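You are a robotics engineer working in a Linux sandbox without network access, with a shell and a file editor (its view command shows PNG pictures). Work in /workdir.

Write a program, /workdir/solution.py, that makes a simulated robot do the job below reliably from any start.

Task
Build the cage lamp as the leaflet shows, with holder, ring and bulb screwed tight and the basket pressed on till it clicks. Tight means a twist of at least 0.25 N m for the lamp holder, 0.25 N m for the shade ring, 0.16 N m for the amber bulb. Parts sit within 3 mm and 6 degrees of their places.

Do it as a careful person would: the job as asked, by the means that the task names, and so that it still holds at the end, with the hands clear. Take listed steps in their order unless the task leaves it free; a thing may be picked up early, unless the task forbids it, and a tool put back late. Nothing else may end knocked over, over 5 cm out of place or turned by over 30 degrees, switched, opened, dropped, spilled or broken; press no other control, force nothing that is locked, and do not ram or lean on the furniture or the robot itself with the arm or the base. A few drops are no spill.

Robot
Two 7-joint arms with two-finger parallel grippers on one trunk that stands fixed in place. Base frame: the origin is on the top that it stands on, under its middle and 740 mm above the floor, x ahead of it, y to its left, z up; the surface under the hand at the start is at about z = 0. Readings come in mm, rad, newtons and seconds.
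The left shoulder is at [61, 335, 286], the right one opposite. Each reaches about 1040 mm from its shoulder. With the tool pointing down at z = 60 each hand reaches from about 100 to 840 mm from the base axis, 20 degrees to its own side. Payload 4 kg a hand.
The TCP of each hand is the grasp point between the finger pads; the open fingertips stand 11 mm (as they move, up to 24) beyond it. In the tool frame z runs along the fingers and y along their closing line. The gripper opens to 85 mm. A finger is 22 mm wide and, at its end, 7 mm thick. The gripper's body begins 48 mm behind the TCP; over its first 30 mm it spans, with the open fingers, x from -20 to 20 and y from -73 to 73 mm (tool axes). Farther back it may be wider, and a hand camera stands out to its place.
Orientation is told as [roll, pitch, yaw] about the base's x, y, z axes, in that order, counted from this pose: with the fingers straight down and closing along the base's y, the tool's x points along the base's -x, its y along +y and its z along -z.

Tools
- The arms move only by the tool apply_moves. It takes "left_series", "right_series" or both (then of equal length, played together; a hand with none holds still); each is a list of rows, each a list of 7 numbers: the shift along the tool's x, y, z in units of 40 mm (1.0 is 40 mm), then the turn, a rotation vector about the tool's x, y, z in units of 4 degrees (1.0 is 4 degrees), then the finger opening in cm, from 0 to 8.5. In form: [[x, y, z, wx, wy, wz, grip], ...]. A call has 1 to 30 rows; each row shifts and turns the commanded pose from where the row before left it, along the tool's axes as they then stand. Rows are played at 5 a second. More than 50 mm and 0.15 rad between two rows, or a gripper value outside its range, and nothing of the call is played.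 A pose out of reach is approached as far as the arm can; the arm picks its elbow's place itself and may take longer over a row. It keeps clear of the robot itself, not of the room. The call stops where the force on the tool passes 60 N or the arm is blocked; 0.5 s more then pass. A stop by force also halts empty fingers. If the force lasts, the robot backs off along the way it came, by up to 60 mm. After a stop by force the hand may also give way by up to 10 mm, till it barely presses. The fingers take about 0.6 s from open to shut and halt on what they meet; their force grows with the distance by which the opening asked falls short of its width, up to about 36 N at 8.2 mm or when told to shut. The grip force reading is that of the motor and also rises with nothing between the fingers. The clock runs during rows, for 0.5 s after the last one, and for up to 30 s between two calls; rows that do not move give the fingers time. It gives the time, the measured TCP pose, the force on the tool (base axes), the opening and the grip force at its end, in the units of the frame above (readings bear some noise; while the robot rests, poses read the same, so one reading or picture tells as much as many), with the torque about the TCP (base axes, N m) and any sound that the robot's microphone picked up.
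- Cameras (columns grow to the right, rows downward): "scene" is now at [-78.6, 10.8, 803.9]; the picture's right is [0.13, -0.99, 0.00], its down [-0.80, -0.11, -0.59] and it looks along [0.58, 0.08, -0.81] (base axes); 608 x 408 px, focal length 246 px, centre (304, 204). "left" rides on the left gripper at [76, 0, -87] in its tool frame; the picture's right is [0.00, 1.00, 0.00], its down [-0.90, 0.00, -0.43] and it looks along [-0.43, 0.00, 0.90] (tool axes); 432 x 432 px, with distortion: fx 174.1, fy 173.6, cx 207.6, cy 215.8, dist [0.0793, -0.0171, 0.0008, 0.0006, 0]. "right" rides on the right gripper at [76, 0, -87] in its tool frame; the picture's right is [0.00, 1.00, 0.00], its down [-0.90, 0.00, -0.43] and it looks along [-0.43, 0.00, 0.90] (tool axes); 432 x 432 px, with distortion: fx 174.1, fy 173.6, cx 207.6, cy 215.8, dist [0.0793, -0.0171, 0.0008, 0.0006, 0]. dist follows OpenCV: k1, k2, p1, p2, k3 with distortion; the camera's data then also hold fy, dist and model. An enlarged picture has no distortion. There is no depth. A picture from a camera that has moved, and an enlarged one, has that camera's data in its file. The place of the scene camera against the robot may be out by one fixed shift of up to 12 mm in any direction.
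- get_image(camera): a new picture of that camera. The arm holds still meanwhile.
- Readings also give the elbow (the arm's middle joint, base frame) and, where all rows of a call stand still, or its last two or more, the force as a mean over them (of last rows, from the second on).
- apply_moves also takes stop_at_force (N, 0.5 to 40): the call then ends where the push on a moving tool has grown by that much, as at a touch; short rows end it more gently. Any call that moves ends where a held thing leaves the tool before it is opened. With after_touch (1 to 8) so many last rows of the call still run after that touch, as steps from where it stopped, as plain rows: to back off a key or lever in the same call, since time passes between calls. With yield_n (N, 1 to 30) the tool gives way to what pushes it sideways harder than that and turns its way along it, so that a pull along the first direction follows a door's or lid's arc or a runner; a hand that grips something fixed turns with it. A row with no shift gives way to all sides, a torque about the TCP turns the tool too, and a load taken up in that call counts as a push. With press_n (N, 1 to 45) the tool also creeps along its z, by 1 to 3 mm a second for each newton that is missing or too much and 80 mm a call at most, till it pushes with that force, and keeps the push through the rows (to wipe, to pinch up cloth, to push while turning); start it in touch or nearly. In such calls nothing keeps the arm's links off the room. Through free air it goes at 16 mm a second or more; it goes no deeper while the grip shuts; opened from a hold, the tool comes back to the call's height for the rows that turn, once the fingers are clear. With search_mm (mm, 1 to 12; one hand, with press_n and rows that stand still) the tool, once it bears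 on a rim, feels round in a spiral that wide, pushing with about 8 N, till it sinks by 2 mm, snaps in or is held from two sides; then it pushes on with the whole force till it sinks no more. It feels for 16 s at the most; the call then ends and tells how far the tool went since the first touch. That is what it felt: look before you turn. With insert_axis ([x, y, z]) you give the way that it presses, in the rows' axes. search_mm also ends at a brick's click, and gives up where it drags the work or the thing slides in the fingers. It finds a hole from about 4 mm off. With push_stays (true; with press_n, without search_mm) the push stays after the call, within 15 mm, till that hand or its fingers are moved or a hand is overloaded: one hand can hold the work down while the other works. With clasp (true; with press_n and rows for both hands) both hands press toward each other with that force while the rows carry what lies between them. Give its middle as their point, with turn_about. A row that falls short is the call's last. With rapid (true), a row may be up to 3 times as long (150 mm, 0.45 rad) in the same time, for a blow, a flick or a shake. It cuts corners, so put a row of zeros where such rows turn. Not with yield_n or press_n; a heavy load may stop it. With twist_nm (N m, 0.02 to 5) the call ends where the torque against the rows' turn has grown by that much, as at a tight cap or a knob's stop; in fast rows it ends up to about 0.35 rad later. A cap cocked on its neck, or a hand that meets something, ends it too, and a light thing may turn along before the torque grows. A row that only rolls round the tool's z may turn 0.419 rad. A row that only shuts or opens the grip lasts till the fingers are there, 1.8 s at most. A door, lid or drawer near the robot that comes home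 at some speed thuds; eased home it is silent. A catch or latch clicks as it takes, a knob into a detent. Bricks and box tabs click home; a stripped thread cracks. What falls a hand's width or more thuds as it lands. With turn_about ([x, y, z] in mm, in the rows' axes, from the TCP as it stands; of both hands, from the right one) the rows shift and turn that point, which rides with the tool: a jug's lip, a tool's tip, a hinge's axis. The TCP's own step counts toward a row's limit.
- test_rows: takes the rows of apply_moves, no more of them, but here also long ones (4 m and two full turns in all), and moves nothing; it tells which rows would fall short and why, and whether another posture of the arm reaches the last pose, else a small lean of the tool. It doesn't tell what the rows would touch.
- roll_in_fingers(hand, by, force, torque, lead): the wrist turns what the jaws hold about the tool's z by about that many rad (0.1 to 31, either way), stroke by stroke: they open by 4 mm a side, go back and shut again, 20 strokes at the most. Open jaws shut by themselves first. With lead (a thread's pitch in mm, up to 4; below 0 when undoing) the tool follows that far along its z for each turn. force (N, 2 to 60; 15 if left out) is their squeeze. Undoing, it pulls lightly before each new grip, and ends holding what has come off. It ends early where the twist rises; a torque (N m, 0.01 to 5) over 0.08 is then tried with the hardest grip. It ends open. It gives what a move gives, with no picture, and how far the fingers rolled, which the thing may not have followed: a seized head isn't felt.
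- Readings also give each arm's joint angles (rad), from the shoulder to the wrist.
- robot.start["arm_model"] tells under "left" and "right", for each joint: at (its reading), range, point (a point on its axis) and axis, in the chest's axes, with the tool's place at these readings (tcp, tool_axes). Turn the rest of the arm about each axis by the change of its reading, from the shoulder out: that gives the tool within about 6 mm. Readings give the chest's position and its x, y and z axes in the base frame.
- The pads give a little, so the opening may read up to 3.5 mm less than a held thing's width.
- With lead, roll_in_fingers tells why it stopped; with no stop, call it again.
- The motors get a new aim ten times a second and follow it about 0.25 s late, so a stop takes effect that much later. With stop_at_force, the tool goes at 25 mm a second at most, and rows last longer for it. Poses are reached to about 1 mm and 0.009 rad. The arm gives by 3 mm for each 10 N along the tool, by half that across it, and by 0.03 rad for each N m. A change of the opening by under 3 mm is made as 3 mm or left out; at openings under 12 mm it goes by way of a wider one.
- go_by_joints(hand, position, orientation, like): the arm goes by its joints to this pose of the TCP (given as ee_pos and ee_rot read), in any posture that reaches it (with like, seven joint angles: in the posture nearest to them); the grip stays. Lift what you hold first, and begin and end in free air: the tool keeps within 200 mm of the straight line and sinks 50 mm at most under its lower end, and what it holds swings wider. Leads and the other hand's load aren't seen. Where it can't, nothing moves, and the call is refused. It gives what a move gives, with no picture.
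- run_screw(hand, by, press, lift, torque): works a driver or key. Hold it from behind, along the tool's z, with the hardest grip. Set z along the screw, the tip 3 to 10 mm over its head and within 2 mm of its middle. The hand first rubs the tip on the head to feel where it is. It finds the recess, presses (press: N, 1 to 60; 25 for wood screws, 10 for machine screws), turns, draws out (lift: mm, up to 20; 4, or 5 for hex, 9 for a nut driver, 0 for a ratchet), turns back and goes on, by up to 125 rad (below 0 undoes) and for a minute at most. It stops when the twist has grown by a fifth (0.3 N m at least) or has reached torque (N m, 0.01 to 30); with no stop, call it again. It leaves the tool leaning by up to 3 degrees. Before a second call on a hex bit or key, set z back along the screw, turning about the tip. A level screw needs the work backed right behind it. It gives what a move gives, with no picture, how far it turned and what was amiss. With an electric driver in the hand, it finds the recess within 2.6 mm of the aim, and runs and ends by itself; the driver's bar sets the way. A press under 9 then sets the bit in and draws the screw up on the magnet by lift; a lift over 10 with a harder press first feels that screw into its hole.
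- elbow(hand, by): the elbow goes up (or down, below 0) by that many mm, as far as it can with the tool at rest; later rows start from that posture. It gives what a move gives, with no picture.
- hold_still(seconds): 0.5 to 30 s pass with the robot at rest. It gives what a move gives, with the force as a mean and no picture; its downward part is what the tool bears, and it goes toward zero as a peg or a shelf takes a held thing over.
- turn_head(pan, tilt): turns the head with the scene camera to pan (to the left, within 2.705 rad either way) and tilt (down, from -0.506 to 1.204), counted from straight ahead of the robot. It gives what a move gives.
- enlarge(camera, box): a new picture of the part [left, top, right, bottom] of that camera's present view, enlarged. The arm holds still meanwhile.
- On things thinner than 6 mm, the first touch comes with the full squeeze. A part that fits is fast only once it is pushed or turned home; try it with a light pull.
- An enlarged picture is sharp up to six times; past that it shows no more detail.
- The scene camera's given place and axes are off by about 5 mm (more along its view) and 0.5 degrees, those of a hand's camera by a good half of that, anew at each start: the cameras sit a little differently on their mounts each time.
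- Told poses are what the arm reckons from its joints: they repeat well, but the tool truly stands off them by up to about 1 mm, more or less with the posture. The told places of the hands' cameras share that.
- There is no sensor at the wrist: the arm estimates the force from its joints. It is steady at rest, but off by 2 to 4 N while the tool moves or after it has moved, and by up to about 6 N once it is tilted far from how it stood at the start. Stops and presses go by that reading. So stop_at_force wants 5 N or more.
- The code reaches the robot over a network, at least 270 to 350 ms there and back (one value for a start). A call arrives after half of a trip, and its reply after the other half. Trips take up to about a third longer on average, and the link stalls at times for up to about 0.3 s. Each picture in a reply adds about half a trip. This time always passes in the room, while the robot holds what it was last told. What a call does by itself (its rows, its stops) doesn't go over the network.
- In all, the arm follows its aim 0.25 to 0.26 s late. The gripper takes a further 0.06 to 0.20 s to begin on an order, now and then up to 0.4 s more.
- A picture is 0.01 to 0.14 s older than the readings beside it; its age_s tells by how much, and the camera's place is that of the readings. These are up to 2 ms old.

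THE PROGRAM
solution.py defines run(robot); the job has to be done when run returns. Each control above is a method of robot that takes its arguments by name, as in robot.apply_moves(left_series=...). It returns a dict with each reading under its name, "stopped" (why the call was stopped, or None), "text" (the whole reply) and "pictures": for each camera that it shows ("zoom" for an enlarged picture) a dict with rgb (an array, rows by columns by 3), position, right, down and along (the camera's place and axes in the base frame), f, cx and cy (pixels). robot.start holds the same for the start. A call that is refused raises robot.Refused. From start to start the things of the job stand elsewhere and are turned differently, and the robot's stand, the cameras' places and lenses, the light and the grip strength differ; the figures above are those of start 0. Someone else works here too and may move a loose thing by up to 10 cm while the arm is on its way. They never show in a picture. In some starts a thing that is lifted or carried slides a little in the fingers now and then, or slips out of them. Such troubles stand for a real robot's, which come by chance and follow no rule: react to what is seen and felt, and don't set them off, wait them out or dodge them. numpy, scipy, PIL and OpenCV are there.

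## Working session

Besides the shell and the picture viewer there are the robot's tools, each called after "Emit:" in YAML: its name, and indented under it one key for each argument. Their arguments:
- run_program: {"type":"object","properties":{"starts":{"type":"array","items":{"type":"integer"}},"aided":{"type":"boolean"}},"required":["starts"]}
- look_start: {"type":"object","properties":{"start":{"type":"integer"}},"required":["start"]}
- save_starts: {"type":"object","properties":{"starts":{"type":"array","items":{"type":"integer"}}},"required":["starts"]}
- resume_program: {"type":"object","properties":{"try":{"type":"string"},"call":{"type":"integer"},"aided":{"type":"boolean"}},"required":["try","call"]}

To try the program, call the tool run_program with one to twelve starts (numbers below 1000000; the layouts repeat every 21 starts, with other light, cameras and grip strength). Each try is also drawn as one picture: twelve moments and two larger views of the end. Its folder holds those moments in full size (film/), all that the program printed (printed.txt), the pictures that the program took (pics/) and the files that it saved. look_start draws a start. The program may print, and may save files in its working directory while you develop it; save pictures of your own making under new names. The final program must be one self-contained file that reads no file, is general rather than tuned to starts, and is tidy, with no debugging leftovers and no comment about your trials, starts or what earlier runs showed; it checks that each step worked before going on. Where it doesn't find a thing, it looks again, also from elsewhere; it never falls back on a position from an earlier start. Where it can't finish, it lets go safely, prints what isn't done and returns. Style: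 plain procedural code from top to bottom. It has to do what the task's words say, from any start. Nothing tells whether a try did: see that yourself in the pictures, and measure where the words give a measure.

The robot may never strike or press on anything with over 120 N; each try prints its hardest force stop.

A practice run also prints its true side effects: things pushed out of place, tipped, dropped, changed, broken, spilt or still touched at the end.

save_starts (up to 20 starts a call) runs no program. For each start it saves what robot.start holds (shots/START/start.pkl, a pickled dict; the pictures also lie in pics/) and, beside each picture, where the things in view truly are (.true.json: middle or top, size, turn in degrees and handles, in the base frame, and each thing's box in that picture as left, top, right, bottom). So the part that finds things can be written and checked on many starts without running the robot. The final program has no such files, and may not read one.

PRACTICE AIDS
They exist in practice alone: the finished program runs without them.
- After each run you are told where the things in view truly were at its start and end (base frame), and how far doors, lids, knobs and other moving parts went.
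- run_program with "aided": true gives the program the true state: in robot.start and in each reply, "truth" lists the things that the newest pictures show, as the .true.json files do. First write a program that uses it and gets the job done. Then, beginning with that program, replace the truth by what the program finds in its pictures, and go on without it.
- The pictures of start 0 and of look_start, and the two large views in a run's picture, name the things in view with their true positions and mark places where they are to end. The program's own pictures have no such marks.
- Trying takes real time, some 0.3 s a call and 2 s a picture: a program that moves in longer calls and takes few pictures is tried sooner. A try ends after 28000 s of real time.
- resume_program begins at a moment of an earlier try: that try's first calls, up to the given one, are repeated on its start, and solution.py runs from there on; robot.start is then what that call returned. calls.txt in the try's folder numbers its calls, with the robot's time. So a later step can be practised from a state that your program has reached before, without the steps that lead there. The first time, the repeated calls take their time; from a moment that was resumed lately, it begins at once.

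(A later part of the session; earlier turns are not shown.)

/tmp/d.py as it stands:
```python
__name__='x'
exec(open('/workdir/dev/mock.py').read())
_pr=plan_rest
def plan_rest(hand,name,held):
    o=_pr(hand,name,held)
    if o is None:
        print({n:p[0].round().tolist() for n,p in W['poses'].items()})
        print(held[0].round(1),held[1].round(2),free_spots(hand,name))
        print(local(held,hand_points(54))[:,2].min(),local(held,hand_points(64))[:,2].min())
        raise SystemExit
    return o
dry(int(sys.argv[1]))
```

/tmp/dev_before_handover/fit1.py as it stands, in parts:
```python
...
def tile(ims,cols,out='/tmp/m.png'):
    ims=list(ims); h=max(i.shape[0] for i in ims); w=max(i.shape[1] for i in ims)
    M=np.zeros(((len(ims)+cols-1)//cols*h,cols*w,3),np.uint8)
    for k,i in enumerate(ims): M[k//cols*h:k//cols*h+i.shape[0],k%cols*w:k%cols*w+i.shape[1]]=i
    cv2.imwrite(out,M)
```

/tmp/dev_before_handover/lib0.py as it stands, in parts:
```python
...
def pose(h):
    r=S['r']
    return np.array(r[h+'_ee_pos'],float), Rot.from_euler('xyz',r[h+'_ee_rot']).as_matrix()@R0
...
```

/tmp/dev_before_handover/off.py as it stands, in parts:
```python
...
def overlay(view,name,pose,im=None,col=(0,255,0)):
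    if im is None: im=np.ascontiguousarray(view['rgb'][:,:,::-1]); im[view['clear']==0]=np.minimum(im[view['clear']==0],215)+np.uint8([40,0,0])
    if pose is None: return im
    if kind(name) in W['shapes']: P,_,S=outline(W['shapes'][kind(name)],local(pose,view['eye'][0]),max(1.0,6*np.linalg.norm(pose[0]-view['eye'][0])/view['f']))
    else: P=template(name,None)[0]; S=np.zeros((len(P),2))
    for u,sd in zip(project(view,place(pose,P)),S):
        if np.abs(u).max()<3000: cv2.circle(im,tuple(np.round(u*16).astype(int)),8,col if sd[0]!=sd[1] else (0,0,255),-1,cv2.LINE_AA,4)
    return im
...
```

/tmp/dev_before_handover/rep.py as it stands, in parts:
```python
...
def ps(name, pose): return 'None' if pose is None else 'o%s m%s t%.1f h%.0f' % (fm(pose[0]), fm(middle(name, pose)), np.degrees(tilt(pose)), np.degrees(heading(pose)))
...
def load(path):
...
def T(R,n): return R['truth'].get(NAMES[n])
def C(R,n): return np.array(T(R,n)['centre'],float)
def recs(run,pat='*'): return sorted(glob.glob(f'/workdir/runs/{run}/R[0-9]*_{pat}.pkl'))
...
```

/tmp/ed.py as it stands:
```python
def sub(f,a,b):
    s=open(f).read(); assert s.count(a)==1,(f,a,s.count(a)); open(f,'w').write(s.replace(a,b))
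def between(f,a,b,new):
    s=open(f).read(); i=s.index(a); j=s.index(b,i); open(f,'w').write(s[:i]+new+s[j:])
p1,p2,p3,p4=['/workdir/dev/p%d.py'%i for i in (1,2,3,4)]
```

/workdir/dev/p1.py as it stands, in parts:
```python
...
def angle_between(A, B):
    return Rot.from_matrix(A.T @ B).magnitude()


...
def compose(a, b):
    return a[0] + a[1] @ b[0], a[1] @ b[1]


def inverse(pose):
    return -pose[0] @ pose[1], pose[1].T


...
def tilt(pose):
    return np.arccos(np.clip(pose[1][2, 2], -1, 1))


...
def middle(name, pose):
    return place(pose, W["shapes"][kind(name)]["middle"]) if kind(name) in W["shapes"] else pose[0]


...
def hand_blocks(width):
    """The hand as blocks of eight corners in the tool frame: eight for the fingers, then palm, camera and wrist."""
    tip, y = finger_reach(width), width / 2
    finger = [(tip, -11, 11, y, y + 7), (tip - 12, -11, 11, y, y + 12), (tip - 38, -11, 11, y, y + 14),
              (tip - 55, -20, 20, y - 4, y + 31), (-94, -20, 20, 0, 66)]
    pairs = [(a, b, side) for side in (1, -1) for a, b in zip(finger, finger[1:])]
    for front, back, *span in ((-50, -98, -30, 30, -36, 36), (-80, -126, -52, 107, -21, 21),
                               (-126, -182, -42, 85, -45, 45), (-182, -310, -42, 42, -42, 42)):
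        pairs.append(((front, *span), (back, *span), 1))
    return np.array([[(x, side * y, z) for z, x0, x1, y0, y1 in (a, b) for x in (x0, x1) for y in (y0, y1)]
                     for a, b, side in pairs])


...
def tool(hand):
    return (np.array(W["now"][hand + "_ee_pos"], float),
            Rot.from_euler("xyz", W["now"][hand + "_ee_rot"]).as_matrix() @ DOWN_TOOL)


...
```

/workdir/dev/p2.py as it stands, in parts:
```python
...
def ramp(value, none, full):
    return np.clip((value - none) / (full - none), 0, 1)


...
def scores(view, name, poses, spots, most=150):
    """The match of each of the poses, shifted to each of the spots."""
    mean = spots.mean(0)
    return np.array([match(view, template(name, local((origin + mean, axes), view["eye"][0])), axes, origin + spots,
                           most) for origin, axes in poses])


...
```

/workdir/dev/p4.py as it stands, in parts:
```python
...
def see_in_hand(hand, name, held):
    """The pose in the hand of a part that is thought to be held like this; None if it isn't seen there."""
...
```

```bash
cd /workdir; grep -n "" runs/030_start174/log.txt | sed -n '/> seek basket/,$p' | grep -v "> measure\|> plan_take" | cut -c1-230 | head -90
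```

```text
34:> seek basket call 493
35:  494 t1113 go_by l  [299.9, 519.9, 390.3] [0.1, 0.0, 179.9] F [1.4, 1.5, 0.8] Mz 0.17 w 70.7 0.0 [-0.38, -0.03, 0.28, 1.62, 0.01, 1.55, 0.67] E [48.0, 331.0, 706.0]  
36:  505 t1134 go_by l  [564.8, -15.9, 301.2] [-0.2, 0.1, 135.1] F [2.3, 2.8, -0.8] Mz 0.09 w 70.7 0.1 [0.55, 0.79, -0.16, 0.69, 0.12, 1.66, 0.13] E [319.0, 179.0, 581.0]  
37:  507 t1149 go_by l  [570.7, 300.4, 301.6] [0.1, 0.2, 179.7] F [2.5, 0.7, -0.4] Mz 0.1 w 70.7 0.1 [0.06, 0.49, 0.01, 1.22, -0.0, 1.42, -0.05] E [259.0, 324.0, 656.0]  
38:> look_over basket call 508
39:  509 t1164 go_by l  [538.1, 347.2, 212.5] [0.1, 0.0, -179.9] F [2.1, 2.2, 0.2] Mz 0.14 w 70.3 0.0 [-0.03, 0.48, 0.01, 1.54, -0.01, 1.12, 0.04] E [255.0, 341.0, 659.0]  
41:= measure basket False  1.04 o[540.3, 350.9, 112.1] m[555.5, 346.5, 62.6] t162.3 h117
42:= locate left basket R005_locate True o[540.3, 350.9, 112.1] m[555.5, 346.5, 62.6] t162.3 h117 TRUE basket [555.0, 347.0, 61.0] y60.0 t162
44:= plan_take basket  None
46:= plan_take basket  left [531.9, 261.5, 136.1] z[0.29, -0.09, -0.95] w24/4 lean180
47:  512 t1181 apply l 1 [538.2, 347.0, 212.5] [0.0, 0.0, -179.9] F [2.0, 2.2, 0.1] Mz 0.14 w 24.4 0.1  E [255.0, 341.0, 659.0]  
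48:  513 t1183 go_by l  [506.1, 268.6, 222.6] [4.6, 16.8, 179.3] F [2.1, 2.1, -0.5] Mz 0.08 w 24.4 0.1 [0.05, 0.24, -0.05, 1.93, -0.07, 0.68, -0.03] E [160.0, 330.0, 695.0]  
50:= measure basket False  1.04 o[539.5, 350.7, 111.0] m[555.1, 346.5, 61.5] t162.0 h118
51:= locate left basket R006_locate True o[539.5, 350.7, 111.0] m[555.1, 346.5, 61.5] t162.0 h118 TRUE basket [555.0, 347.0, 61.0] y60.0 t162
53:= plan_take basket  None
55:= plan_take basket  left [531.9, 261.0, 134.6] z[0.3, -0.08, -0.95] w24/4 lean180
56:  516 t1200 apply l 1 [505.1, 268.1, 220.9] [4.6, 17.2, 179.8] F [1.1, 2.3, 1.0] Mz 0.04 w 24.4 0.1  E [158.0, 330.0, 695.0]  
57:  517 t1201 apply l 3 [518.6, 264.3, 177.6] [4.6, 17.2, 179.7] F [-0.4, 0.5, -0.1] Mz 0.27 w 24.4 0.0  E [197.0, 326.0, 684.0]  
58:  518 t1204 apply l 9 [532.3, 260.9, 134.3] [4.6, 17.2, 179.8] F [0.8, 2.0, 1.6] Mz 0.22 w 24.4 0.0  E [239.0, 323.0, 667.0]  
59:= see_in_hand left basket R007_see_in_hand was [-0.3, -91.4, 17.0] now [0.4, -91.7, 16.9] d0.7 world o[540.2, 351.0, 111.3] m[555.2, 346.4, 61.8] t162.4 h180 TRUE basket [555.0, 347.0, 61.0] y60.0 t162
60:  520 t1206 apply l 1 [532.1, 260.9, 134.6] [4.6, 17.2, 179.8] F [0.4, 1.9, 2.0] Mz 0.27 w 4.4 26.0  E [239.0, 323.0, 667.0]  
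61:  521 t1209 apply l 8 [532.5, 260.7, 154.7] [4.4, 17.5, 179.7] F [0.9, 2.5, -1.9] Mz -0.01 w 4.8 26.6  E [223.0, 322.0, 674.0]  
62:  522 t1211 apply l 5 [532.5, 260.5, 194.7] [4.4, 17.6, 179.7] F [1.8, 1.5, -2.0] Mz -0.01 w 5.2 27.0  E [196.0, 324.0, 684.0]  
63:= see_in_hand left basket R008_see_in_hand was [0.4, -91.7, 16.9] now None d0.0 world None TRUE basket [563.0, 303.0, 83.0] y47.0 t141
64:> hand_over left call 523
65:  524 t1215 go_by l  [533.3, 260.9, 392.4] [3.8, 17.5, 178.1] F [1.8, 1.7, -2.9] Mz 0.08 w 4.8 26.7 [0.09, 0.17, -0.03, 1.45, -0.04, 1.22, -0.07] E [130.0, 329.0, 701.0]  
66:  525 t1218 go_by l  [607.5, 61.9, 335.0] [40.7, 10.7, 168.1] F [2.6, 2.1, -1.9] Mz -0.19 w 4.1 25.7 [-0.05, 0.64, -0.31, 1.16, -0.56, 1.26, 0.23] E [308.0, 348.0, 625.0]  
67:  526 t1221 go_by l  [720.1, 16.6, 391.1] [89.4, 14.5, -179.8] F [3.0, 2.8, -2.6] Mz -0.44 w 4.1 25.5 [-0.2, 1.11, -0.61, 0.86, -1.08, 1.31, 0.53] E [427.0, 411.0, 476.0]  
68:  527 t1222 go_by l  [719.6, 16.7, 242.0] [89.7, -0.1, -179.7] F [2.9, 3.1, -1.7] Mz -0.26 w 4.1 25.2 [-0.2, 1.32, -0.58, 0.91, -1.08, 1.29, 0.53] E [457.0, 417.0, 394.0]  
69:  528 t1224 apply r 1 [299.7, -520.1, 390.1] [0.2, 0.0, 179.9] F [-1.1, -0.2, -1.9] Mz 0.11 w 44.0 0.1  E [48.0, -331.0, 706.0]  
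70:  529 t1229 go_by r  [720.0, -205.5, 150.6] [-89.9, -60.3, 179.9] F [-0.4, -4.7, 1.5] Mz -0.05 w 44.0 0.0 [-0.39, 1.53, -0.46, 0.63, -0.99, 1.65, -0.53] E [446.0, -496.0, 304.0]  
71:  531 t1231 go_by r  [703.0, -212.2, 146.6] [-91.5, -62.1, 177.6] F [-2.4, -4.3, 1.5] Mz -0.37 w 44.0 0.1 [-0.46, 1.47, -0.46, 0.87, -1.01, 1.54, -0.43] E [432.0, -522.0, 332.0]  
72:  533 t1233 go_by r  [703.4, -209.1, 147.3] [-91.5, -62.1, 177.6] F [-2.5, -5.2, 1.3] Mz -0.35 w 44.0 0.0 [-0.46, 1.47, -0.46, 0.87, -1.02, 1.54, -0.42] E [432.0, -520.0, 333.0]  
73:  534 t1234 apply r 3 [706.1, -163.7, 147.9] [-91.6, -62.1, 177.8] F [-4.1, -3.4, 2.1] Mz -0.5 w 44.0 0.0  E [441.0, -500.0, 339.0]  
74:  535 t1237 apply r 9 [708.3, -118.9, 147.5] [-91.5, -62.1, 177.7] F [-1.6, -3.2, 1.2] Mz -0.15 w 44.0 0.1  E [450.0, -479.0, 341.0]  
75:= see_in_hand right basket R009_see_in_hand was [-0.2, -0.3, 115.1] now [-0.2, -0.6, 115.6] d0.2 world o[716.0, -3.6, 149.3] m[712.7, -55.5, 148.8] t90.6 h-2 TRUE basket [713.0, -54.0, 149.0] y-2.0 t91
76:  537 t1240 apply r 1 [708.3, -119.1, 147.6] [-91.5, -62.1, 177.7] F [-1.6, -3.0, 1.3] Mz -0.11 w 23.3 28.7  E [449.0, -479.0, 341.0]  
77:  538 t1241 apply l 1 [719.5, 16.7, 242.0] [89.7, 0.0, -179.8] F [3.4, 2.9, 0.1] Mz -0.31 w 20.0 0.0  E [457.0, 417.0, 394.0]  
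78:  539 t1244 apply l 7 [719.0, 106.9, 242.7] [89.7, 0.0, -179.7] F [3.0, 1.3, -1.7] Mz -0.39 w 20.0 0.1  E [444.0, 465.0, 392.0]  
79:  540 t1248 go_by l  [300.2, 520.1, 390.5] [0.1, 0.1, 179.9] F [3.0, 1.3, 0.2] Mz 0.04 w 20.0 0.0 [-0.44, -0.03, 0.22, 1.62, 0.0, 1.55, 0.67] E [49.0, 331.0, 706.0]  
80:= see_in_hand right basket R010_see_in_hand was [-0.2, -0.6, 115.6] now [4.8, -0.5, 115.8] d3.0 world o[718.4, -3.7, 144.1] m[713.7, -55.5, 146.2] t87.7 h-9 TRUE basket [714.0, -54.0, 146.0] y-9.0 t88
81:> put_on right call 541
82:  542 t1252 go_by r  [707.9, -119.6, 448.4] [-90.5, -35.0, 176.4] F [-2.9, -4.5, 0.6] Mz -0.44 w 23.3 28.9 [-0.39, 1.0, -0.63, 0.94, -1.09, 1.39, -0.37] E [383.0, -470.0, 516.0]  
83:  543 t1254 go_by r  [591.2, 19.2, 363.0] [-37.8, -29.3, 171.5] F [-0.5, -3.1, -3.2] Mz -0.27 w 23.3 28.8 [0.13, 0.9, -0.34, 0.61, -0.55, 1.69, -0.74] E [387.0, -292.0, 548.0]  
84:  544 t1258 go_by r  [525.5, 53.0, 414.1] [-4.1, -1.2, 155.1] F [-1.0, 0.8, -3.0] Mz 0.01 w 23.3 29.0 [0.65, 0.84, -0.08, 0.22, 0.01, 2.03, -1.13] E [312.0, -145.0, 568.0]  
85:  545 t1260 go_by r  [493.8, 22.8, 359.0] [0.0, -3.0, 156.7] F [0.0, 0.1, -3.9] Mz 0.05 w 23.3 28.6 [0.57, 0.67, -0.23, 0.76, 0.09, 1.75, -1.14] E [281.0, -195.0, 617.0]  
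86:= see_in_hand right basket R011_see_in_hand was [4.8, -0.5, 115.8] now [5.1, -0.6, 116.1] d0.2 world o[493.1, 23.8, 242.8] m[492.8, 23.9, 294.8] t0.3 h-23 TRUE basket [493.0, 23.0, 293.0] y-23.0 t0
87:= locate_lamp right R012_locate_lamp o[491.9, 25.1, 0.0] m[491.9, 25.1, 118.8] t0.0 h-87 TRUE lamp [493.0, 23.0, 45.0] y93.0 t0
88:  548 t1264 apply r 2 [493.6, 23.8, 359.1] [0.1, -3.1, 152.9] F [-0.8, -0.6, -4.2] Mz 0.14 w 23.3 28.8  E [280.0, -194.0, 617.0]  
89:  549 t1266 apply r 11 [493.0, 23.5, 276.4] [0.1, -3.1, 152.9] F [0.4, -0.6, -2.0] Mz -0.01 w 23.3 28.7 [0.56, 0.66, -0.21, 1.03, 0.08, 1.48, -1.2] E [281.0, -199.0, 619.0]  
90:  550 t1268 apply r 4 [493.7, 24.0, 266.8] [0.1, -3.0, 152.9] F [0.1, -0.9, -0.1] Mz -0.07 w 23.3 28.5  E [282.0, -198.0, 618.0] stopped in row 4 (right hand): the force on the tool changed by as muc {'stopped in row 4 (right h
91:= put_on 44.0 underside 150.6
92:> press_home right call 550
93:  551 t1269 apply r 1 [493.5, 24.0, 266.8] [0.0, -3.0, 152.9] F [1.1, -0.9, 4.4] Mz -0.05 w 23.3 28.5  E [282.0, -198.0, 618.0]  
94:  552 t1270 apply r 1 [493.5, 24.0, 266.7] [0.0, -2.9, 152.9] F [0.7, -1.4, 8.7] Mz -0.07 w 23.3 28.9  E [282.0, -198.0, 618.0]  
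95:  553 t1271 apply r 1 [493.7, 24.2, 266.6] [0.0, -2.9, 152.9] F [-1.3, -2.4, 13.3] Mz -0.07 w 23.3 29.0  E [282.0, -198.0, 618.0]  
96:  554 t1272 apply r 1 [493.8, 24.2, 266.5] [-0.5, -2.9, 153.0] F [-0.9, -2.1, 17.1] Mz -0.05 w 23.3 28.7  E [281.0, -199.0, 619.0]  
97:~ heard snap
98:  555 t1274 apply r 1 [494.0, 24.1, 265.5] [-0.6, -3.0, 153.0] F [-2.4, -3.8, 20.2] Mz -0.07 w 23.3 28.6  E [281.0, -200.0, 620.0]  {'heard': 'snap'}
99:  556 t1275 apply r 1 [494.0, 24.1, 265.5] [-0.4, -3.1, 153.0] F [1.4, -1.2, -0.2] Mz -0.09 w 23.3 28.7  E [282.0, -199.0, 619.0]  
100:  557 t1276 apply r 1 [493.3, 23.1, 265.2] [0.1, -3.4, 153.0] F [-0.8, -1.0, -0.1] Mz -0.13 w 44.4 0.0  E [283.0, -198.0, 617.0]  
101:  558 t1278 apply r 7 [498.1, 21.4, 355.3] [0.0, -3.4, 153.0] F [0.3, 0.6, -1.5] Mz -0.09 w 44.4 0.0  E [282.0, -193.0, 616.0]  
102:= locate_lamp right  o[491.7, 25.0, 0.0] m[491.7, 25.0, 118.8] t0.0 h-86 TRUE lamp [493.0, 23.0, 45.0] y93.0 t0
103:= see_on_lamp right basket 148 R013_see_on_lamp True 0.73 o[492.7, 24.8, 149.7] m[492.6, 24.9, 201.7] t0.2 h-86 TRUE basket [493.0, 25.0, 200.0] y-27.0 t0 TRUE lamp [493.0, 23.0, 45.0] y93.0 t0
104:> get_clear call 560
105:  561 t1286 go_by r  [299.6, -520.5, 390.0] [0.1, 0.0, 179.8] F [-0.3, 0.2, -1.6] Mz 0.03 w 44.4 0.1 [-0.4, -0.03, 0.26, 1.62, 0.01, 1.55, 0.66] E [48.0, -331.0, 706.0]  
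```

View /workdir/runs/030_start174/film.png

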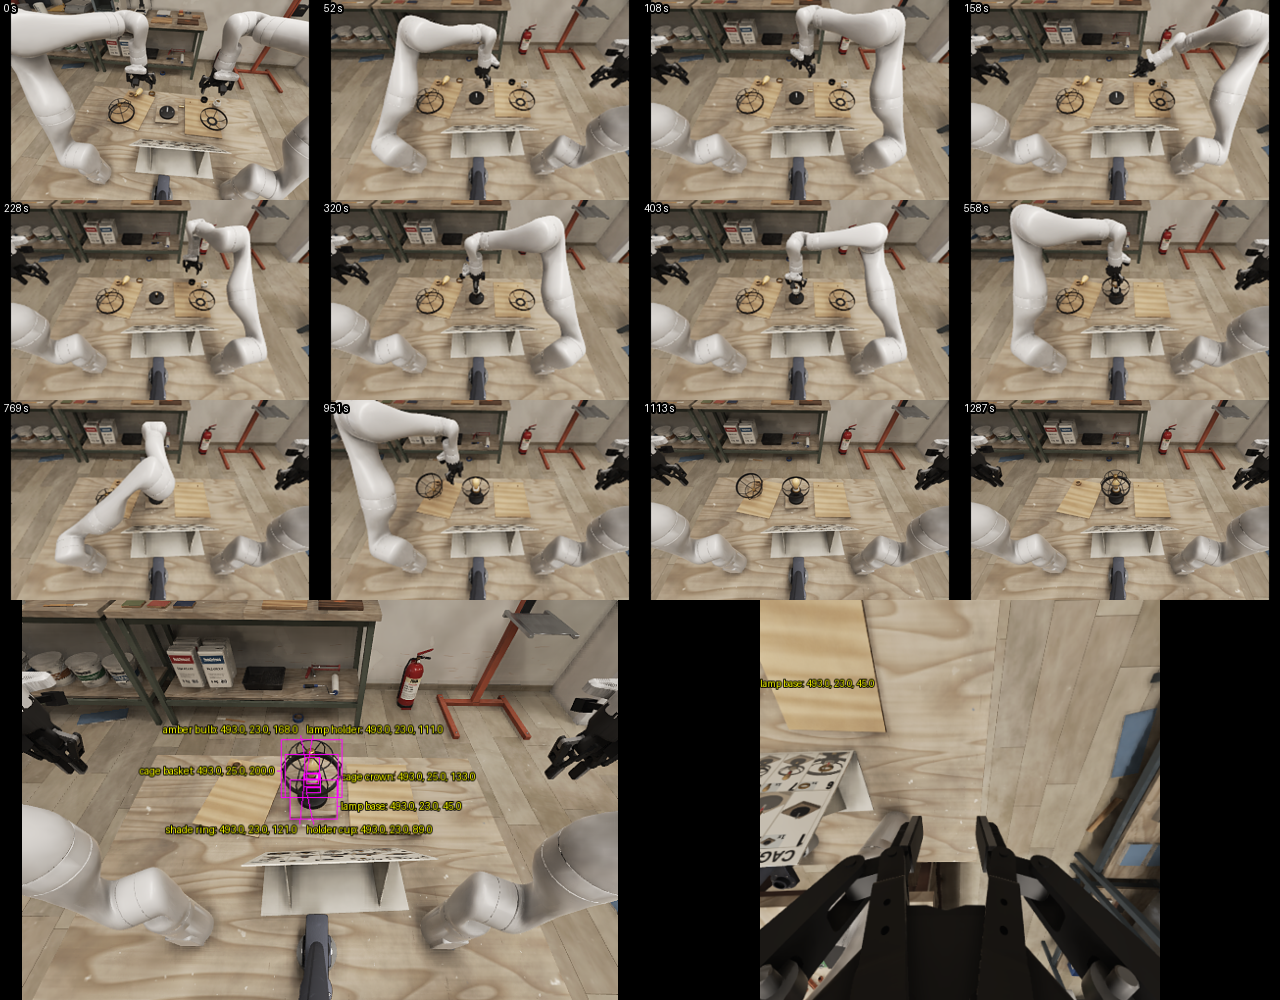

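```bash
cd /workdir; grep -E "^> mount" runs/029_start174/log.txt; grep -n "" runs/029_start181/log.txt | sed -n '/> mount bulb/,/> screw bulb/p' | grep -E "see_in_hand|put_on|locate_lamp|plan_take.*lean|stopped|set_down" | cut -c1-250 | head -60
```

```text
> mount stem call 46
> mount cup call 90
> mount holder call 117
> mount crown call 236
> mount ring call 262
> mount bulb call 358
> mount basket call 457
489:= plan_take bulb  left [681.6, 341.8, 39.5] z[0.31, 0.12, -0.94] w65/45 lean45
499:= plan_take bulb  left [673.4, 326.8, 47.5] z[-0.1, -0.01, -0.99] w65/45 lean90
505:= plan_take bulb  left [673.8, 327.2, 47.0] z[-0.1, -0.01, -0.99] w65/45 lean90
509:= see_in_hand left bulb R063_see_in_hand was [-68.7, -0.0, 16.0] now [-68.6, -0.0, 16.3] d0.3 world o[604.1, 318.0, 38.0] m[652.9, 324.4, 33.0] t95.7 h-173 TRUE bulb [652.0, 324.0, 32.0] y-76.0 t95
513:= see_in_hand left bulb R064_see_in_hand was [-68.6, -0.0, 16.3] now [-69.0, 0.2, 15.9] d0.3 world o[603.7, 318.2, 98.3] m[652.6, 324.6, 93.8] t95.3 h-173 TRUE bulb [652.0, 325.0, 93.0] y-76.0 t94
514:> put_on left call 401
517:= locate_lamp left R065_locate_lamp o[505.1, 15.5, 0.0] m[505.1, 15.5, 87.2] t0.0 h84 TRUE lamp [506.0, 15.0, 45.0] y84.0 t0
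522:= see_in_hand left bulb R066_see_in_hand was [-69.0, 0.2, 15.9] now [-68.6, -0.1, 16.6] d0.1 world o[504.9, 14.9, 179.9] m[505.0, 14.9, 229.4] t0.1 h-111 TRUE bulb [504.0, 12.0, 228.0] y103.0 t4
525:  412 t800 apply l 5 [511.5, 31.7, 204.2] [9.1, 89.1, 78.4] F [-1.2, 1.0, -2.2] Mz 0.13 w 44.0 35.9  E [439.0, 418.0, 446.0] stopped in row 5 (left hand): the force on the tool changed by as much {'stopped in row 5 (left hand)': "the force on the
527:= see_in_hand left bulb R067_see_in_hand was [-68.6, -0.1, 16.6] now [-68.6, 0.0, 17.0] d0.1 world o[505.3, 15.6, 180.2] m[505.3, 15.5, 229.7] t0.2 h-111 TRUE bulb [505.0, 13.0, 228.0] y103.0 t4
530:  417 t808 apply l 5 [511.0, 30.7, 205.4] [-0.3, 89.6, 68.9] F [0.2, 1.4, -3.9] Mz 0.11 w 44.0 36.2  E [439.0, 422.0, 444.0] stopped in row 4 (left hand): the force on the tool changed by as much {'stopped in row 4 (left hand)': "the force on the
532:= see_in_hand left bulb R068_see_in_hand was [-68.6, 0.0, 17.0] now [-69.1, -0.2, 16.6] d0.4 world o[504.3, 13.9, 179.4] m[504.1, 13.8, 228.9] t0.2 h-111 TRUE bulb [503.0, 11.0, 228.0] y103.0 t5
535:  422 t816 apply l 5 [510.5, 30.5, 205.9] [1.1, 89.6, 70.3] F [-1.8, 2.0, -3.1] Mz 0.2 w 44.0 35.8  E [439.0, 425.0, 443.0] stopped in row 4 (left hand): the force on the tool changed by as much {'stopped in row 4 (left hand)': "the force on the 
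537:= see_in_hand left bulb R069_see_in_hand was [-69.1, -0.2, 16.6] now [-69.2, 0.1, 16.7] d0.2 world o[504.6, 13.8, 179.7] m[504.4, 13.6, 229.2] t0.3 h-111 TRUE bulb [504.0, 11.0, 228.0] y103.0 t5
540:  427 t824 apply l 5 [512.1, 30.7, 205.5] [126.6, 89.6, -164.2] F [-1.3, 0.7, -3.2] Mz 0.09 w 44.0 35.6  E [440.0, 428.0, 437.0] stopped in row 5 (left hand): the force on the tool changed by as much {'stopped in row 5 (left hand)': "the force on
542:= see_in_hand left bulb R070_see_in_hand was [-69.2, 0.1, 16.7] now [-69.0, 0.1, 16.9] d0.0 world o[505.8, 14.0, 179.2] m[506.0, 14.1, 228.7] t0.3 h-111 TRUE bulb [505.0, 12.0, 228.0] y103.0 t5
545:  432 t831 apply l 5 [510.5, 31.0, 206.1] [137.5, 89.7, -153.3] F [-0.4, 1.0, -2.6] Mz 0.15 w 44.0 35.6  E [440.0, 432.0, 437.0] stopped in row 4 (left hand): the force on the tool changed by as much {'stopped in row 4 (left hand)': "the force on
547:= see_in_hand left bulb R071_see_in_hand was [-69.0, 0.1, 16.9] now [-69.0, -0.2, 16.7] d0.2 world o[503.6, 14.4, 178.7] m[503.7, 14.3, 228.2] t0.1 h-111 TRUE bulb [503.0, 12.0, 227.0] y103.0 t5
550:  437 t839 apply l 5 [511.7, 32.9, 203.9] [126.5, 89.7, -164.3] F [-0.6, 1.3, -3.4] Mz 0.19 w 44.0 35.7  E [440.0, 435.0, 433.0] stopped in row 5 (left hand): the force on the tool changed by as much {'stopped in row 5 (left hand)': "the force on
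552:= see_in_hand left bulb R072_see_in_hand was [-69.0, -0.2, 16.7] now [-69.0, 0.1, 16.8] d0.1 world o[504.3, 16.4, 179.2] m[504.4, 16.2, 228.7] t0.2 h-111 TRUE bulb [504.0, 14.0, 228.0] y103.0 t5
555:  442 t847 apply l 5 [511.8, 31.0, 205.0] [134.7, 89.5, -156.1] F [-1.6, 2.1, -2.3] Mz 0.15 w 44.0 35.4  E [440.0, 437.0, 432.0] stopped in row 4 (left hand): the force on the tool changed by as much {'stopped in row 4 (left hand)': "the force on
557:!! put_on the bulb would not go on
560:> set_down left call 444
565:  449 t865 apply l 13 [415.0, -193.5, 49.7] [0.1, 0.4, 40.0] F [-0.9, -0.9, -0.9] Mz -0.02 w 44.0 36.0 [0.85, 1.03, -0.27, 1.05, 0.26, 1.09, 1.33] E [301.0, 62.0, 503.0] stopped in row 12 (left hand): the force on the tool changed by as muc {'sto
570:= plan_take bulb  left [410.5, -196.9, 42.0] z[0.38, 0.32, -0.87] w65/45 lean60
578:= plan_take bulb  left [414.3, -194.0, 44.7] z[0.26, 0.22, -0.94] w65/45 lean60
585:= plan_take bulb  left [414.2, -194.2, 44.8] z[0.25, 0.21, -0.94] w65/45 lean60
589:= see_in_hand left bulb R075_see_in_hand was [-59.3, 0.3, 45.3] now [-59.9, 0.4, 45.4] d0.3 world o[469.2, -147.8, 21.5] m[432.0, -179.1, 30.6] t79.4 h-140 TRUE bulb [432.0, -179.0, 30.0] y114.0 t79
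593:= see_in_hand left bulb R076_see_in_hand was [-59.9, 0.4, 45.4] now [-59.6, -0.4, 46.1] d0.1 world o[469.4, -148.5, 80.6] m[432.1, -179.7, 89.9] t79.2 h-139 TRUE bulb [433.0, -179.0, 89.0] y115.0 t79
594:> put_on left call 467
599:= see_in_hand left bulb R077_see_in_hand was [-59.6, -0.4, 46.1] now [-58.8, -0.1, 46.3] d0.0 world o[504.4, 14.6, 179.9] m[504.4, 14.7, 229.4] t0.0 h-111 TRUE bulb [504.0, 15.0, 228.0] y103.0 t0
600:= locate_lamp left R078_locate_lamp o[505.6, 16.1, -0.0] m[505.6, 16.1, 87.2] t0.0 h84 TRUE lamp [506.0, 15.0, 45.0] y84.0 t0
603:  476 t921 apply l 5 [509.6, 25.7, 204.8] [0.1, 60.1, 68.8] F [-2.4, -0.1, -1.3] Mz 0.13 w 44.0 35.8  E [381.0, 373.0, 555.0] stopped in row 5 (left hand): the force on the tool changed by as much {'stopped in row 5 (left hand)': "the force on th
604:= put_on 65.0 underside 130.8
609:= locate_lamp left  o[505.1, 15.4, 0.0] m[505.1, 15.4, 87.2] t0.0 h81 TRUE lamp [506.0, 15.0, 45.0] y84.0 t0
```

```bash
cd /workdir; export OMP_NUM_THREADS=1 OPENBLAS_NUM_THREADS=1; cat > /tmp/t2.py <<'EOF'
exec(open('/workdir/dev/rep.py').read())
_fit=fit; FITS=[]
def fit(*a,**k):
    r=_fit(*a,**k); FITS.append(r); return r
ims=[]
for f in ['R064','R066','R068']:
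    R=load(f'/workdir/runs/029_start181/{f}_see_in_hand.pkl'); FITS.clear(); o=see_in_hand(*R['args']); v=VIEWS[-1]
    print(f,T(R,'bulb'))
    for s,p in FITS: print('   %.3f %.3f'%(s,scores(v,'bulb',[p],np.zeros((1,3)))[0,0]),ps('bulb',p))
    ims.append(overlay(v,'bulb',FITS[0][1]))
tile(ims,3)
EOF
python3 /tmp/t2.py
```

```text
R064 {'name': 'amber bulb', 'centre': [652.0, 325.0, 93.0], 'size': [45.0, 45.0, 99.0], 'yaw': -76.0, 'tilt': 94, 'foot_top_z': [58.0, 128.0]}
   0.647 0.161 o[603.7, 318.2, 98.3] m[652.6, 324.6, 93.8] t95.3 h-173
   0.643 0.163 o[603.7, 318.2, 98.5] m[652.6, 324.6, 93.8] t95.4 h-173
   0.641 0.154 o[603.8, 318.2, 98.4] m[652.7, 324.6, 93.9] t95.2 h-173
   0.655 0.147 o[603.8, 318.2, 98.1] m[652.7, 324.6, 93.8] t94.9 h-173
R066 {'name': 'amber bulb', 'centre': [504.0, 12.0, 228.0], 'size': [45.0, 45.0, 99.0], 'yaw': 103.0, 'tilt': 4, 'foot_top_z': [176.0, 280.0]}
   0.467 0.523 o[504.9, 14.9, 179.9] m[505.0, 14.9, 229.4] t0.1 h-111
   0.269 0.656 o[494.0, -15.9, 179.8] m[499.7, -1.1, 226.7] t18.7 h-111
   0.424 0.578 o[495.0, -11.0, 187.6] m[502.3, 8.0, 232.7] t24.3 h-111
   0.418 0.521 o[506.5, 19.2, 179.0] m[504.8, 14.7, 228.2] t5.7 h-111
R068 {'name': 'amber bulb', 'centre': [503.0, 11.0, 228.0], 'size': [45.0, 45.0, 99.0], 'yaw': 103.0, 'tilt': 5, 'foot_top_z': [176.0, 280.0]}
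   0.511 0.440 o[504.3, 13.9, 179.4] m[504.1, 13.8, 228.9] t0.2 h-111
   0.337 0.573 o[493.4, -14.5, 186.6] m[500.7, 5.1, 231.5] t24.9 h-111
   0.239 0.579 o[495.6, -11.2, 177.7] m[499.6, -0.4, 225.8] t13.5 h-111
   0.302 0.538 o[517.5, 44.6, 188.3] m[511.6, 29.3, 235.1] t19.3 h-111
```

View /tmp/m.png

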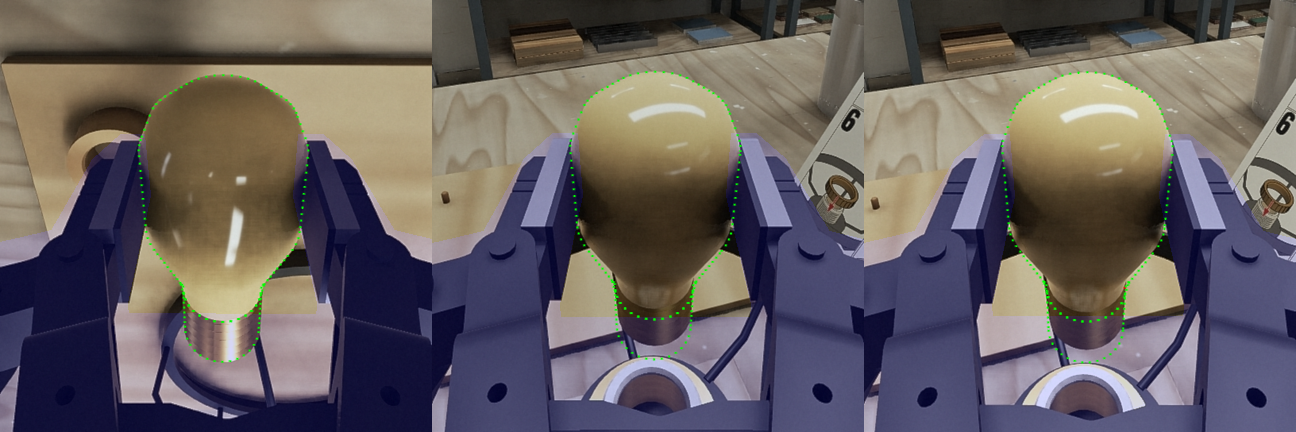

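```bash
cd /workdir; export OMP_NUM_THREADS=1 OPENBLAS_NUM_THREADS=1; cat > /tmp/ih2.py <<'EOF'
exec(open('/workdir/dev/rep.py').read())
out={}
for f in recs('02[579]_*','see_in_hand'):
    R=pickle.load(open(f,'rb'))
    if sys.argv[2]!='all' and R['args'][1] not in sys.argv[2].split(','): continue
    R=load(f); h,n,held=R['args']
    if not T(R,n): continue
    o=see_in_hand(h,n,held); lean=np.degrees(np.arccos(np.clip(-held[1][2,2],-1,1)))
    if o is None: out[f]=(n,lean,None,None); continue
    p=compose(tool(h),o); tt=T(R,n)['tilt']; t=np.degrees(tilt(p))
    if n in('stem','ring'): tt,t=min(tt,180-tt),min(t,180-t)
    out[f]=(n,lean,middle(n,p)-C(R,n),t-tt)
pickle.dump(out,open(sys.argv[1],'wb'))
EOF
python3 /tmp/ih2.py /tmp/ih_a.pkl bulb &
sleep 3
cat > /tmp/e2.py <<'EOF'
exec(open('/tmp/ed.py').read())
sub(p1,'''    for front, back, *span in ((-50, -98, -30, 30, -36, 36), (-80, -126, -52, 107, -21, 21),
                               (-126, -182, -42, 85, -45, 45), (-182, -310, -42, 42, -42, 42)):
''','''    pairs.append(((-51, -20, 20, -36, 36), (-98, -36, 36, -36, 36), 1))
    for front, back, *span in ((-80, -126, -52, 107, -21, 21), (-126, -182, -42, 85, -45, 45),
                               (-182, -310, -42, 42, -42, 42)):
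''')
EOF
python3 /tmp/e2.py; python3 /tmp/ih2.py /tmp/ih_b.pkl bulb; wait
cat > /tmp/ihc.py <<'EOF'
import pickle,sys,numpy as np
a,b=[pickle.load(open(f,'rb')) for f in sys.argv[1:3]]
e=lambda r: 99 if r[2] is None else max(np.linalg.norm(r[2][:2]),abs(r[2][2]-1)*.7,abs(r[3]))
print(len(a),[np.round(np.percentile([e(r) for r in d.values()],[50,90,97]),2) for d in (a,b)])
for f in a:
    if max(e(a[f]),e(b[f]))>2.6: print(f[14:-16],a[f][0],'lean %.0f'%a[f][1],*[None if r[2] is None else (np.round(r[2],1).tolist(),round(float(r[3]),1)) for r in (a[f],b[f])])
EOF
python3 /tmp/ihc.py /tmp/ih_a.pkl /tmp/ih_b.pkl; python3 /tmp/t2.py
```

```text
155 [array([ 1.03,  2.75, 99.  ]), array([ 0.97,  2.17, 61.57])]
025_start133/R074 bulb lean 76 None ([-0.2, 0.5, 1.7], 0.6)
025_start137/R057 bulb lean 75 ([1.9, 2.0, 1.4], 0.1) ([2.0, 2.0, 1.4], 0.3)
025_start139/R063 bulb lean 60 ([-38.6, 0.2, 0.5], 0.3) ([-38.6, 0.2, 0.5], 0.3)
025_start139/R064 bulb lean 61 ([-38.6, -0.7, 1.1], 0.5) ([-38.6, -0.7, 1.1], 0.5)
025_start139/R065 bulb lean 60 ([-0.7, 0.4, -38.3], -178.7) ([-0.7, 0.4, -38.3], -178.7)
025_start139/R067 bulb lean 60 None None
025_start139/R069 bulb lean 60 None ([-0.7, 0.5, -33.1], -177.8)
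025_start139/R071 bulb lean 60 None None
025_start139/R073 bulb lean 60 None ([-0.3, 0.6, -33.8], -177.8)
027_start167/R057 bulb lean 76 ([1.3, -2.4, -1.0], 1.4) ([1.3, -2.4, -1.0], 1.4)
029_start174/R057 bulb lean 90 ([0.3, 0.0, 1.0], -0.2) ([3.8, -1.3, 3.6], 1.2)
029_start181/R066 bulb lean 89 ([1.0, 2.9, 1.4], -3.9) ([-0.1, 0.4, 1.0], -0.5)
029_start181/R067 bulb lean 89 ([0.3, 2.5, 1.7], -3.8) ([-0.6, 0.3, 1.4], -0.7)
029_start181/R068 bulb lean 89 ([1.1, 2.8, 0.9], -4.8) ([0.4, 1.1, 0.9], -1.5)
029_start181/R069 bulb lean 90 ([0.4, 2.6, 1.2], -4.7) ([-0.3, 0.9, 1.2], -1.2)
029_start181/R070 bulb lean 90 ([1.0, 2.1, 0.7], -4.7) ([1.0, 2.2, 0.7], -4.8)
029_start181/R071 bulb lean 90 ([0.7, 2.3, 1.2], -4.9) ([0.0, 0.7, 1.3], -0.6)
029_start181/R072 bulb lean 90 ([0.4, 2.2, 0.7], -4.8) ([-0.4, 0.6, 0.8], -0.7)
R064 {'name': 'amber bulb', 'centre': [652.0, 325.0, 93.0], 'size': [45.0, 45.0, 99.0], 'yaw': -76.0, 'tilt': 94, 'foot_top_z': [58.0, 128.0]}
   0.672 0.205 o[603.8, 318.1, 98.4] m[652.7, 324.5, 93.6] t95.5 h-173
   0.496 0.199 o[603.5, 318.0, 100.5] m[652.1, 324.4, 93.8] t97.8 h-173
   0.670 0.224 o[604.0, 318.2, 98.4] m[652.9, 324.6, 93.9] t95.2 h-173
   0.673 0.206 o[603.8, 318.2, 98.3] m[652.7, 324.6, 93.7] t95.4 h-173
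R066 {'name': 'amber bulb', 'centre': [504.0, 12.0, 228.0], 'size': [45.0, 45.0, 99.0], 'yaw': 103.0, 'tilt': 4, 'foot_top_z': [176.0, 280.0]}
   0.424 0.506 o[504.9, 14.8, 179.9] m[505.0, 14.8, 229.4] t0.1 h-111
   0.269 0.656 o[494.0, -15.9, 179.8] m[499.7, -1.1, 226.7] t18.7 h-111
   0.424 0.578 o[495.0, -11.0, 187.6] m[502.3, 8.0, 232.7] t24.3 h-111
   0.634 0.516 o[502.7, 9.6, 179.6] m[503.9, 12.4, 229.0] t3.5 h-111
R068 {'name': 'amber bulb', 'centre': [503.0, 11.0, 228.0], 'size': [45.0, 45.0, 99.0], 'yaw': 103.0, 'tilt': 5, 'foot_top_z': [176.0, 280.0]}
   0.591 0.468 o[502.4, 9.2, 179.5] m[503.4, 12.1, 228.9] t3.5 h-111
   0.337 0.573 o[493.4, -14.5, 186.6] m[500.7, 5.1, 231.5] t24.9 h-111
   0.239 0.530 o[495.6, -11.2, 177.7] m[499.6, -0.4, 225.8] t13.5 h-111
   0.617 0.462 o[502.3, 8.9, 179.5] m[503.4, 12.0, 228.8] t3.8 h-111
```

```bash
cd /workdir; export OMP_NUM_THREADS=1 OPENBLAS_NUM_THREADS=1; cat > /tmp/t2.py <<'EOF'
exec(open('/workdir/dev/rep.py').read())
_fit=fit; FITS=[]
def fit(*a,**k):
    r=_fit(*a,**k); FITS.append(r); return r
ims=[]
for f in sys.argv[1:]:
    R=load(f'/workdir/runs/{f}_see_in_hand.pkl'); FITS.clear(); o=see_in_hand(*R['args']); v=VIEWS[-1]; n=R['args'][1]
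    print(f,T(R,n))
    for s,p in FITS: print('   %.3f %.3f'%(s,scores(v,n,[p],np.zeros((1,3)))[0,0]),ps(n,p))
    ims.append(overlay(v,n,compose(tool(R['args'][0]),o or R['args'][2])))
tile(ims,3)
EOF
python3 /tmp/t2.py 029_start174/R057 029_start181/R070 027_start167/R057
```

```text
029_start174/R057 {'name': 'amber bulb', 'centre': [659.0, 283.0, 89.0], 'size': [45.0, 45.0, 99.0], 'yaw': 74.0, 'tilt': 87, 'foot_top_z': [55.0, 123.0]}
   0.547 0.489 o[616.5, 298.9, 91.0] m[662.8, 281.7, 92.6] t88.2 h-21
   0.597 0.420 o[612.7, 300.3, 88.0] m[659.1, 283.2, 89.7] t88.1 h-21
   0.597 0.428 o[612.9, 300.3, 88.1] m[659.3, 283.1, 89.9] t87.9 h-21
   0.599 0.412 o[612.9, 300.3, 88.0] m[659.2, 283.1, 89.9] t87.8 h-21
029_start181/R070 {'name': 'amber bulb', 'centre': [505.0, 12.0, 228.0], 'size': [45.0, 45.0, 99.0], 'yaw': 103.0, 'tilt': 5, 'foot_top_z': [176.0, 280.0]}
   0.429 0.428 o[505.9, 14.1, 179.2] m[506.0, 14.2, 228.7] t0.2 h-111
   0.335 0.432 o[497.5, -8.2, 185.3] m[504.0, 8.5, 231.4] t21.2 h-111
   0.225 0.599 o[495.9, -14.6, 179.1] m[501.2, -0.8, 226.3] t17.4 h-111
   0.288 0.463 o[512.8, 32.2, 182.0] m[507.4, 17.6, 229.0] t18.3 h-111
027_start167/R057 {'name': 'amber bulb', 'centre': [399.0, 34.0, 230.0], 'size': [45.0, 45.0, 99.0], 'yaw': -77.0, 'tilt': 1, 'foot_top_z': [180.0, 280.0]}
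   0.554 0.635 o[399.6, 33.6, 179.5] m[400.3, 31.6, 229.0] t2.4 h-71
   0.494 0.635 o[400.5, 31.4, 179.9] m[400.5, 31.3, 229.4] t0.1 h-71
   0.568 0.645 o[399.4, 34.0, 179.6] m[400.2, 31.7, 229.0] t2.9 h-71
   0.263 0.656 o[408.1, 7.3, 184.5] m[402.7, 23.1, 231.1] t19.8 h-71
```

View /tmp/m.png

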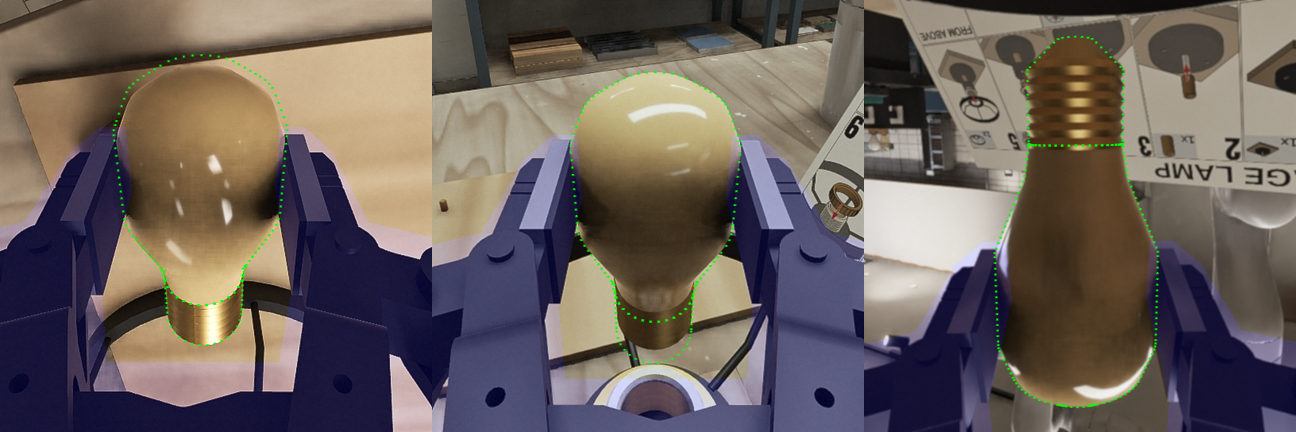

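```bash
cd /workdir; export OMP_NUM_THREADS=1 OPENBLAS_NUM_THREADS=1; python3 /tmp/ih2.py /tmp/ih_a.pkl all &
sleep 3
cat > /tmp/e3.py <<'EOF'
exec(open('/tmp/ed.py').read())
between(p4,'''    results = [fit(view, name, expected, [2, 1.5''','''

# ---------------------------------------------------------------- handling''','''    starts = [expected] + [(poses[i][0] + shifts[table[i].argmax()], poses[i][1]) for i in np.argsort(-table.max(1))[:3]]
    sag = 0.02 if name == "crown" else 0
    results = [fit(view, name, expected, [2, 1.5, 0.7, 0.01, 0.015, sag], now[1])]
    results += [fit(view, name, start, [3, 1.5, 4, 0.01, 0.1, sag], now[1]) for start in starts]
    values = np.array([share + 0.5 * scores(view, name, [pose], np.zeros((1, 3)))[0, 0] for share, pose in results])
    surprises = np.array([0.4 * angle_between(pose[1], expected[1]) for _, pose in results])
    surprises[0] -= 0.08 * ramp(np.linalg.norm(middle(name, results[0][1]) - middle(name, expected)), 4.5, 2.5)
    best = np.argmax(values - surprises)
    return compose(inverse(now), results[best][1]) if values[best] > (0.55 if best else 0.4) else None
''')
EOF
python3 /tmp/e3.py; python3 /tmp/ih2.py /tmp/ih_b.pkl all; wait; python3 /tmp/ihc.py /tmp/ih_a.pkl /tmp/ih_b.pkl | grep -v 025_start139
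```

```text
850 [array([1.  , 1.77, 2.42]), array([1.  , 1.77, 2.37])]
025_start128/R021 cup lean 0 None None
025_start132/R039 crown lean 0 None None
025_start135/R045 ring lean 0 None None
025_start137/R057 bulb lean 75 ([2.0, 2.0, 1.4], 0.3) ([2.0, 2.0, 1.4], 0.3)
025_start145/R029 holder lean 47 ([-0.2, 0.5, 0.5], 2.8) ([-0.2, 0.5, 0.5], 2.8)
027_start148/R029 holder lean 0 ([-1.4, -2.3, 0.1], 0.7) ([-1.4, -2.3, 0.1], 0.7)
027_start149/R015 stem lean 0 None None
027_start149/R033 holder lean 47 ([1.1, 2.0, -0.1], 4.9) ([1.1, 2.0, -0.1], 4.9)
027_start167/R057 bulb lean 76 ([1.3, -2.4, -1.0], 1.4) ([1.3, -2.4, -1.0], 1.4)
029_start174/R057 bulb lean 90 ([3.8, -1.3, 3.6], 1.2) ([3.8, -1.3, 3.6], 1.2)
029_start180/R040 crown lean 1 ([-2.4, 1.5, 2.4], 0.2) ([-2.4, 1.5, 2.4], 0.2)
029_start181/R070 bulb lean 90 ([1.0, 2.2, 0.7], -4.8) ([0.3, 0.5, 0.9], -0.5)
029_start182/R028 cup lean 0 ([0.2, 2.6, 1.0], 0.1) ([0.2, 2.6, 1.0], 0.1)
```

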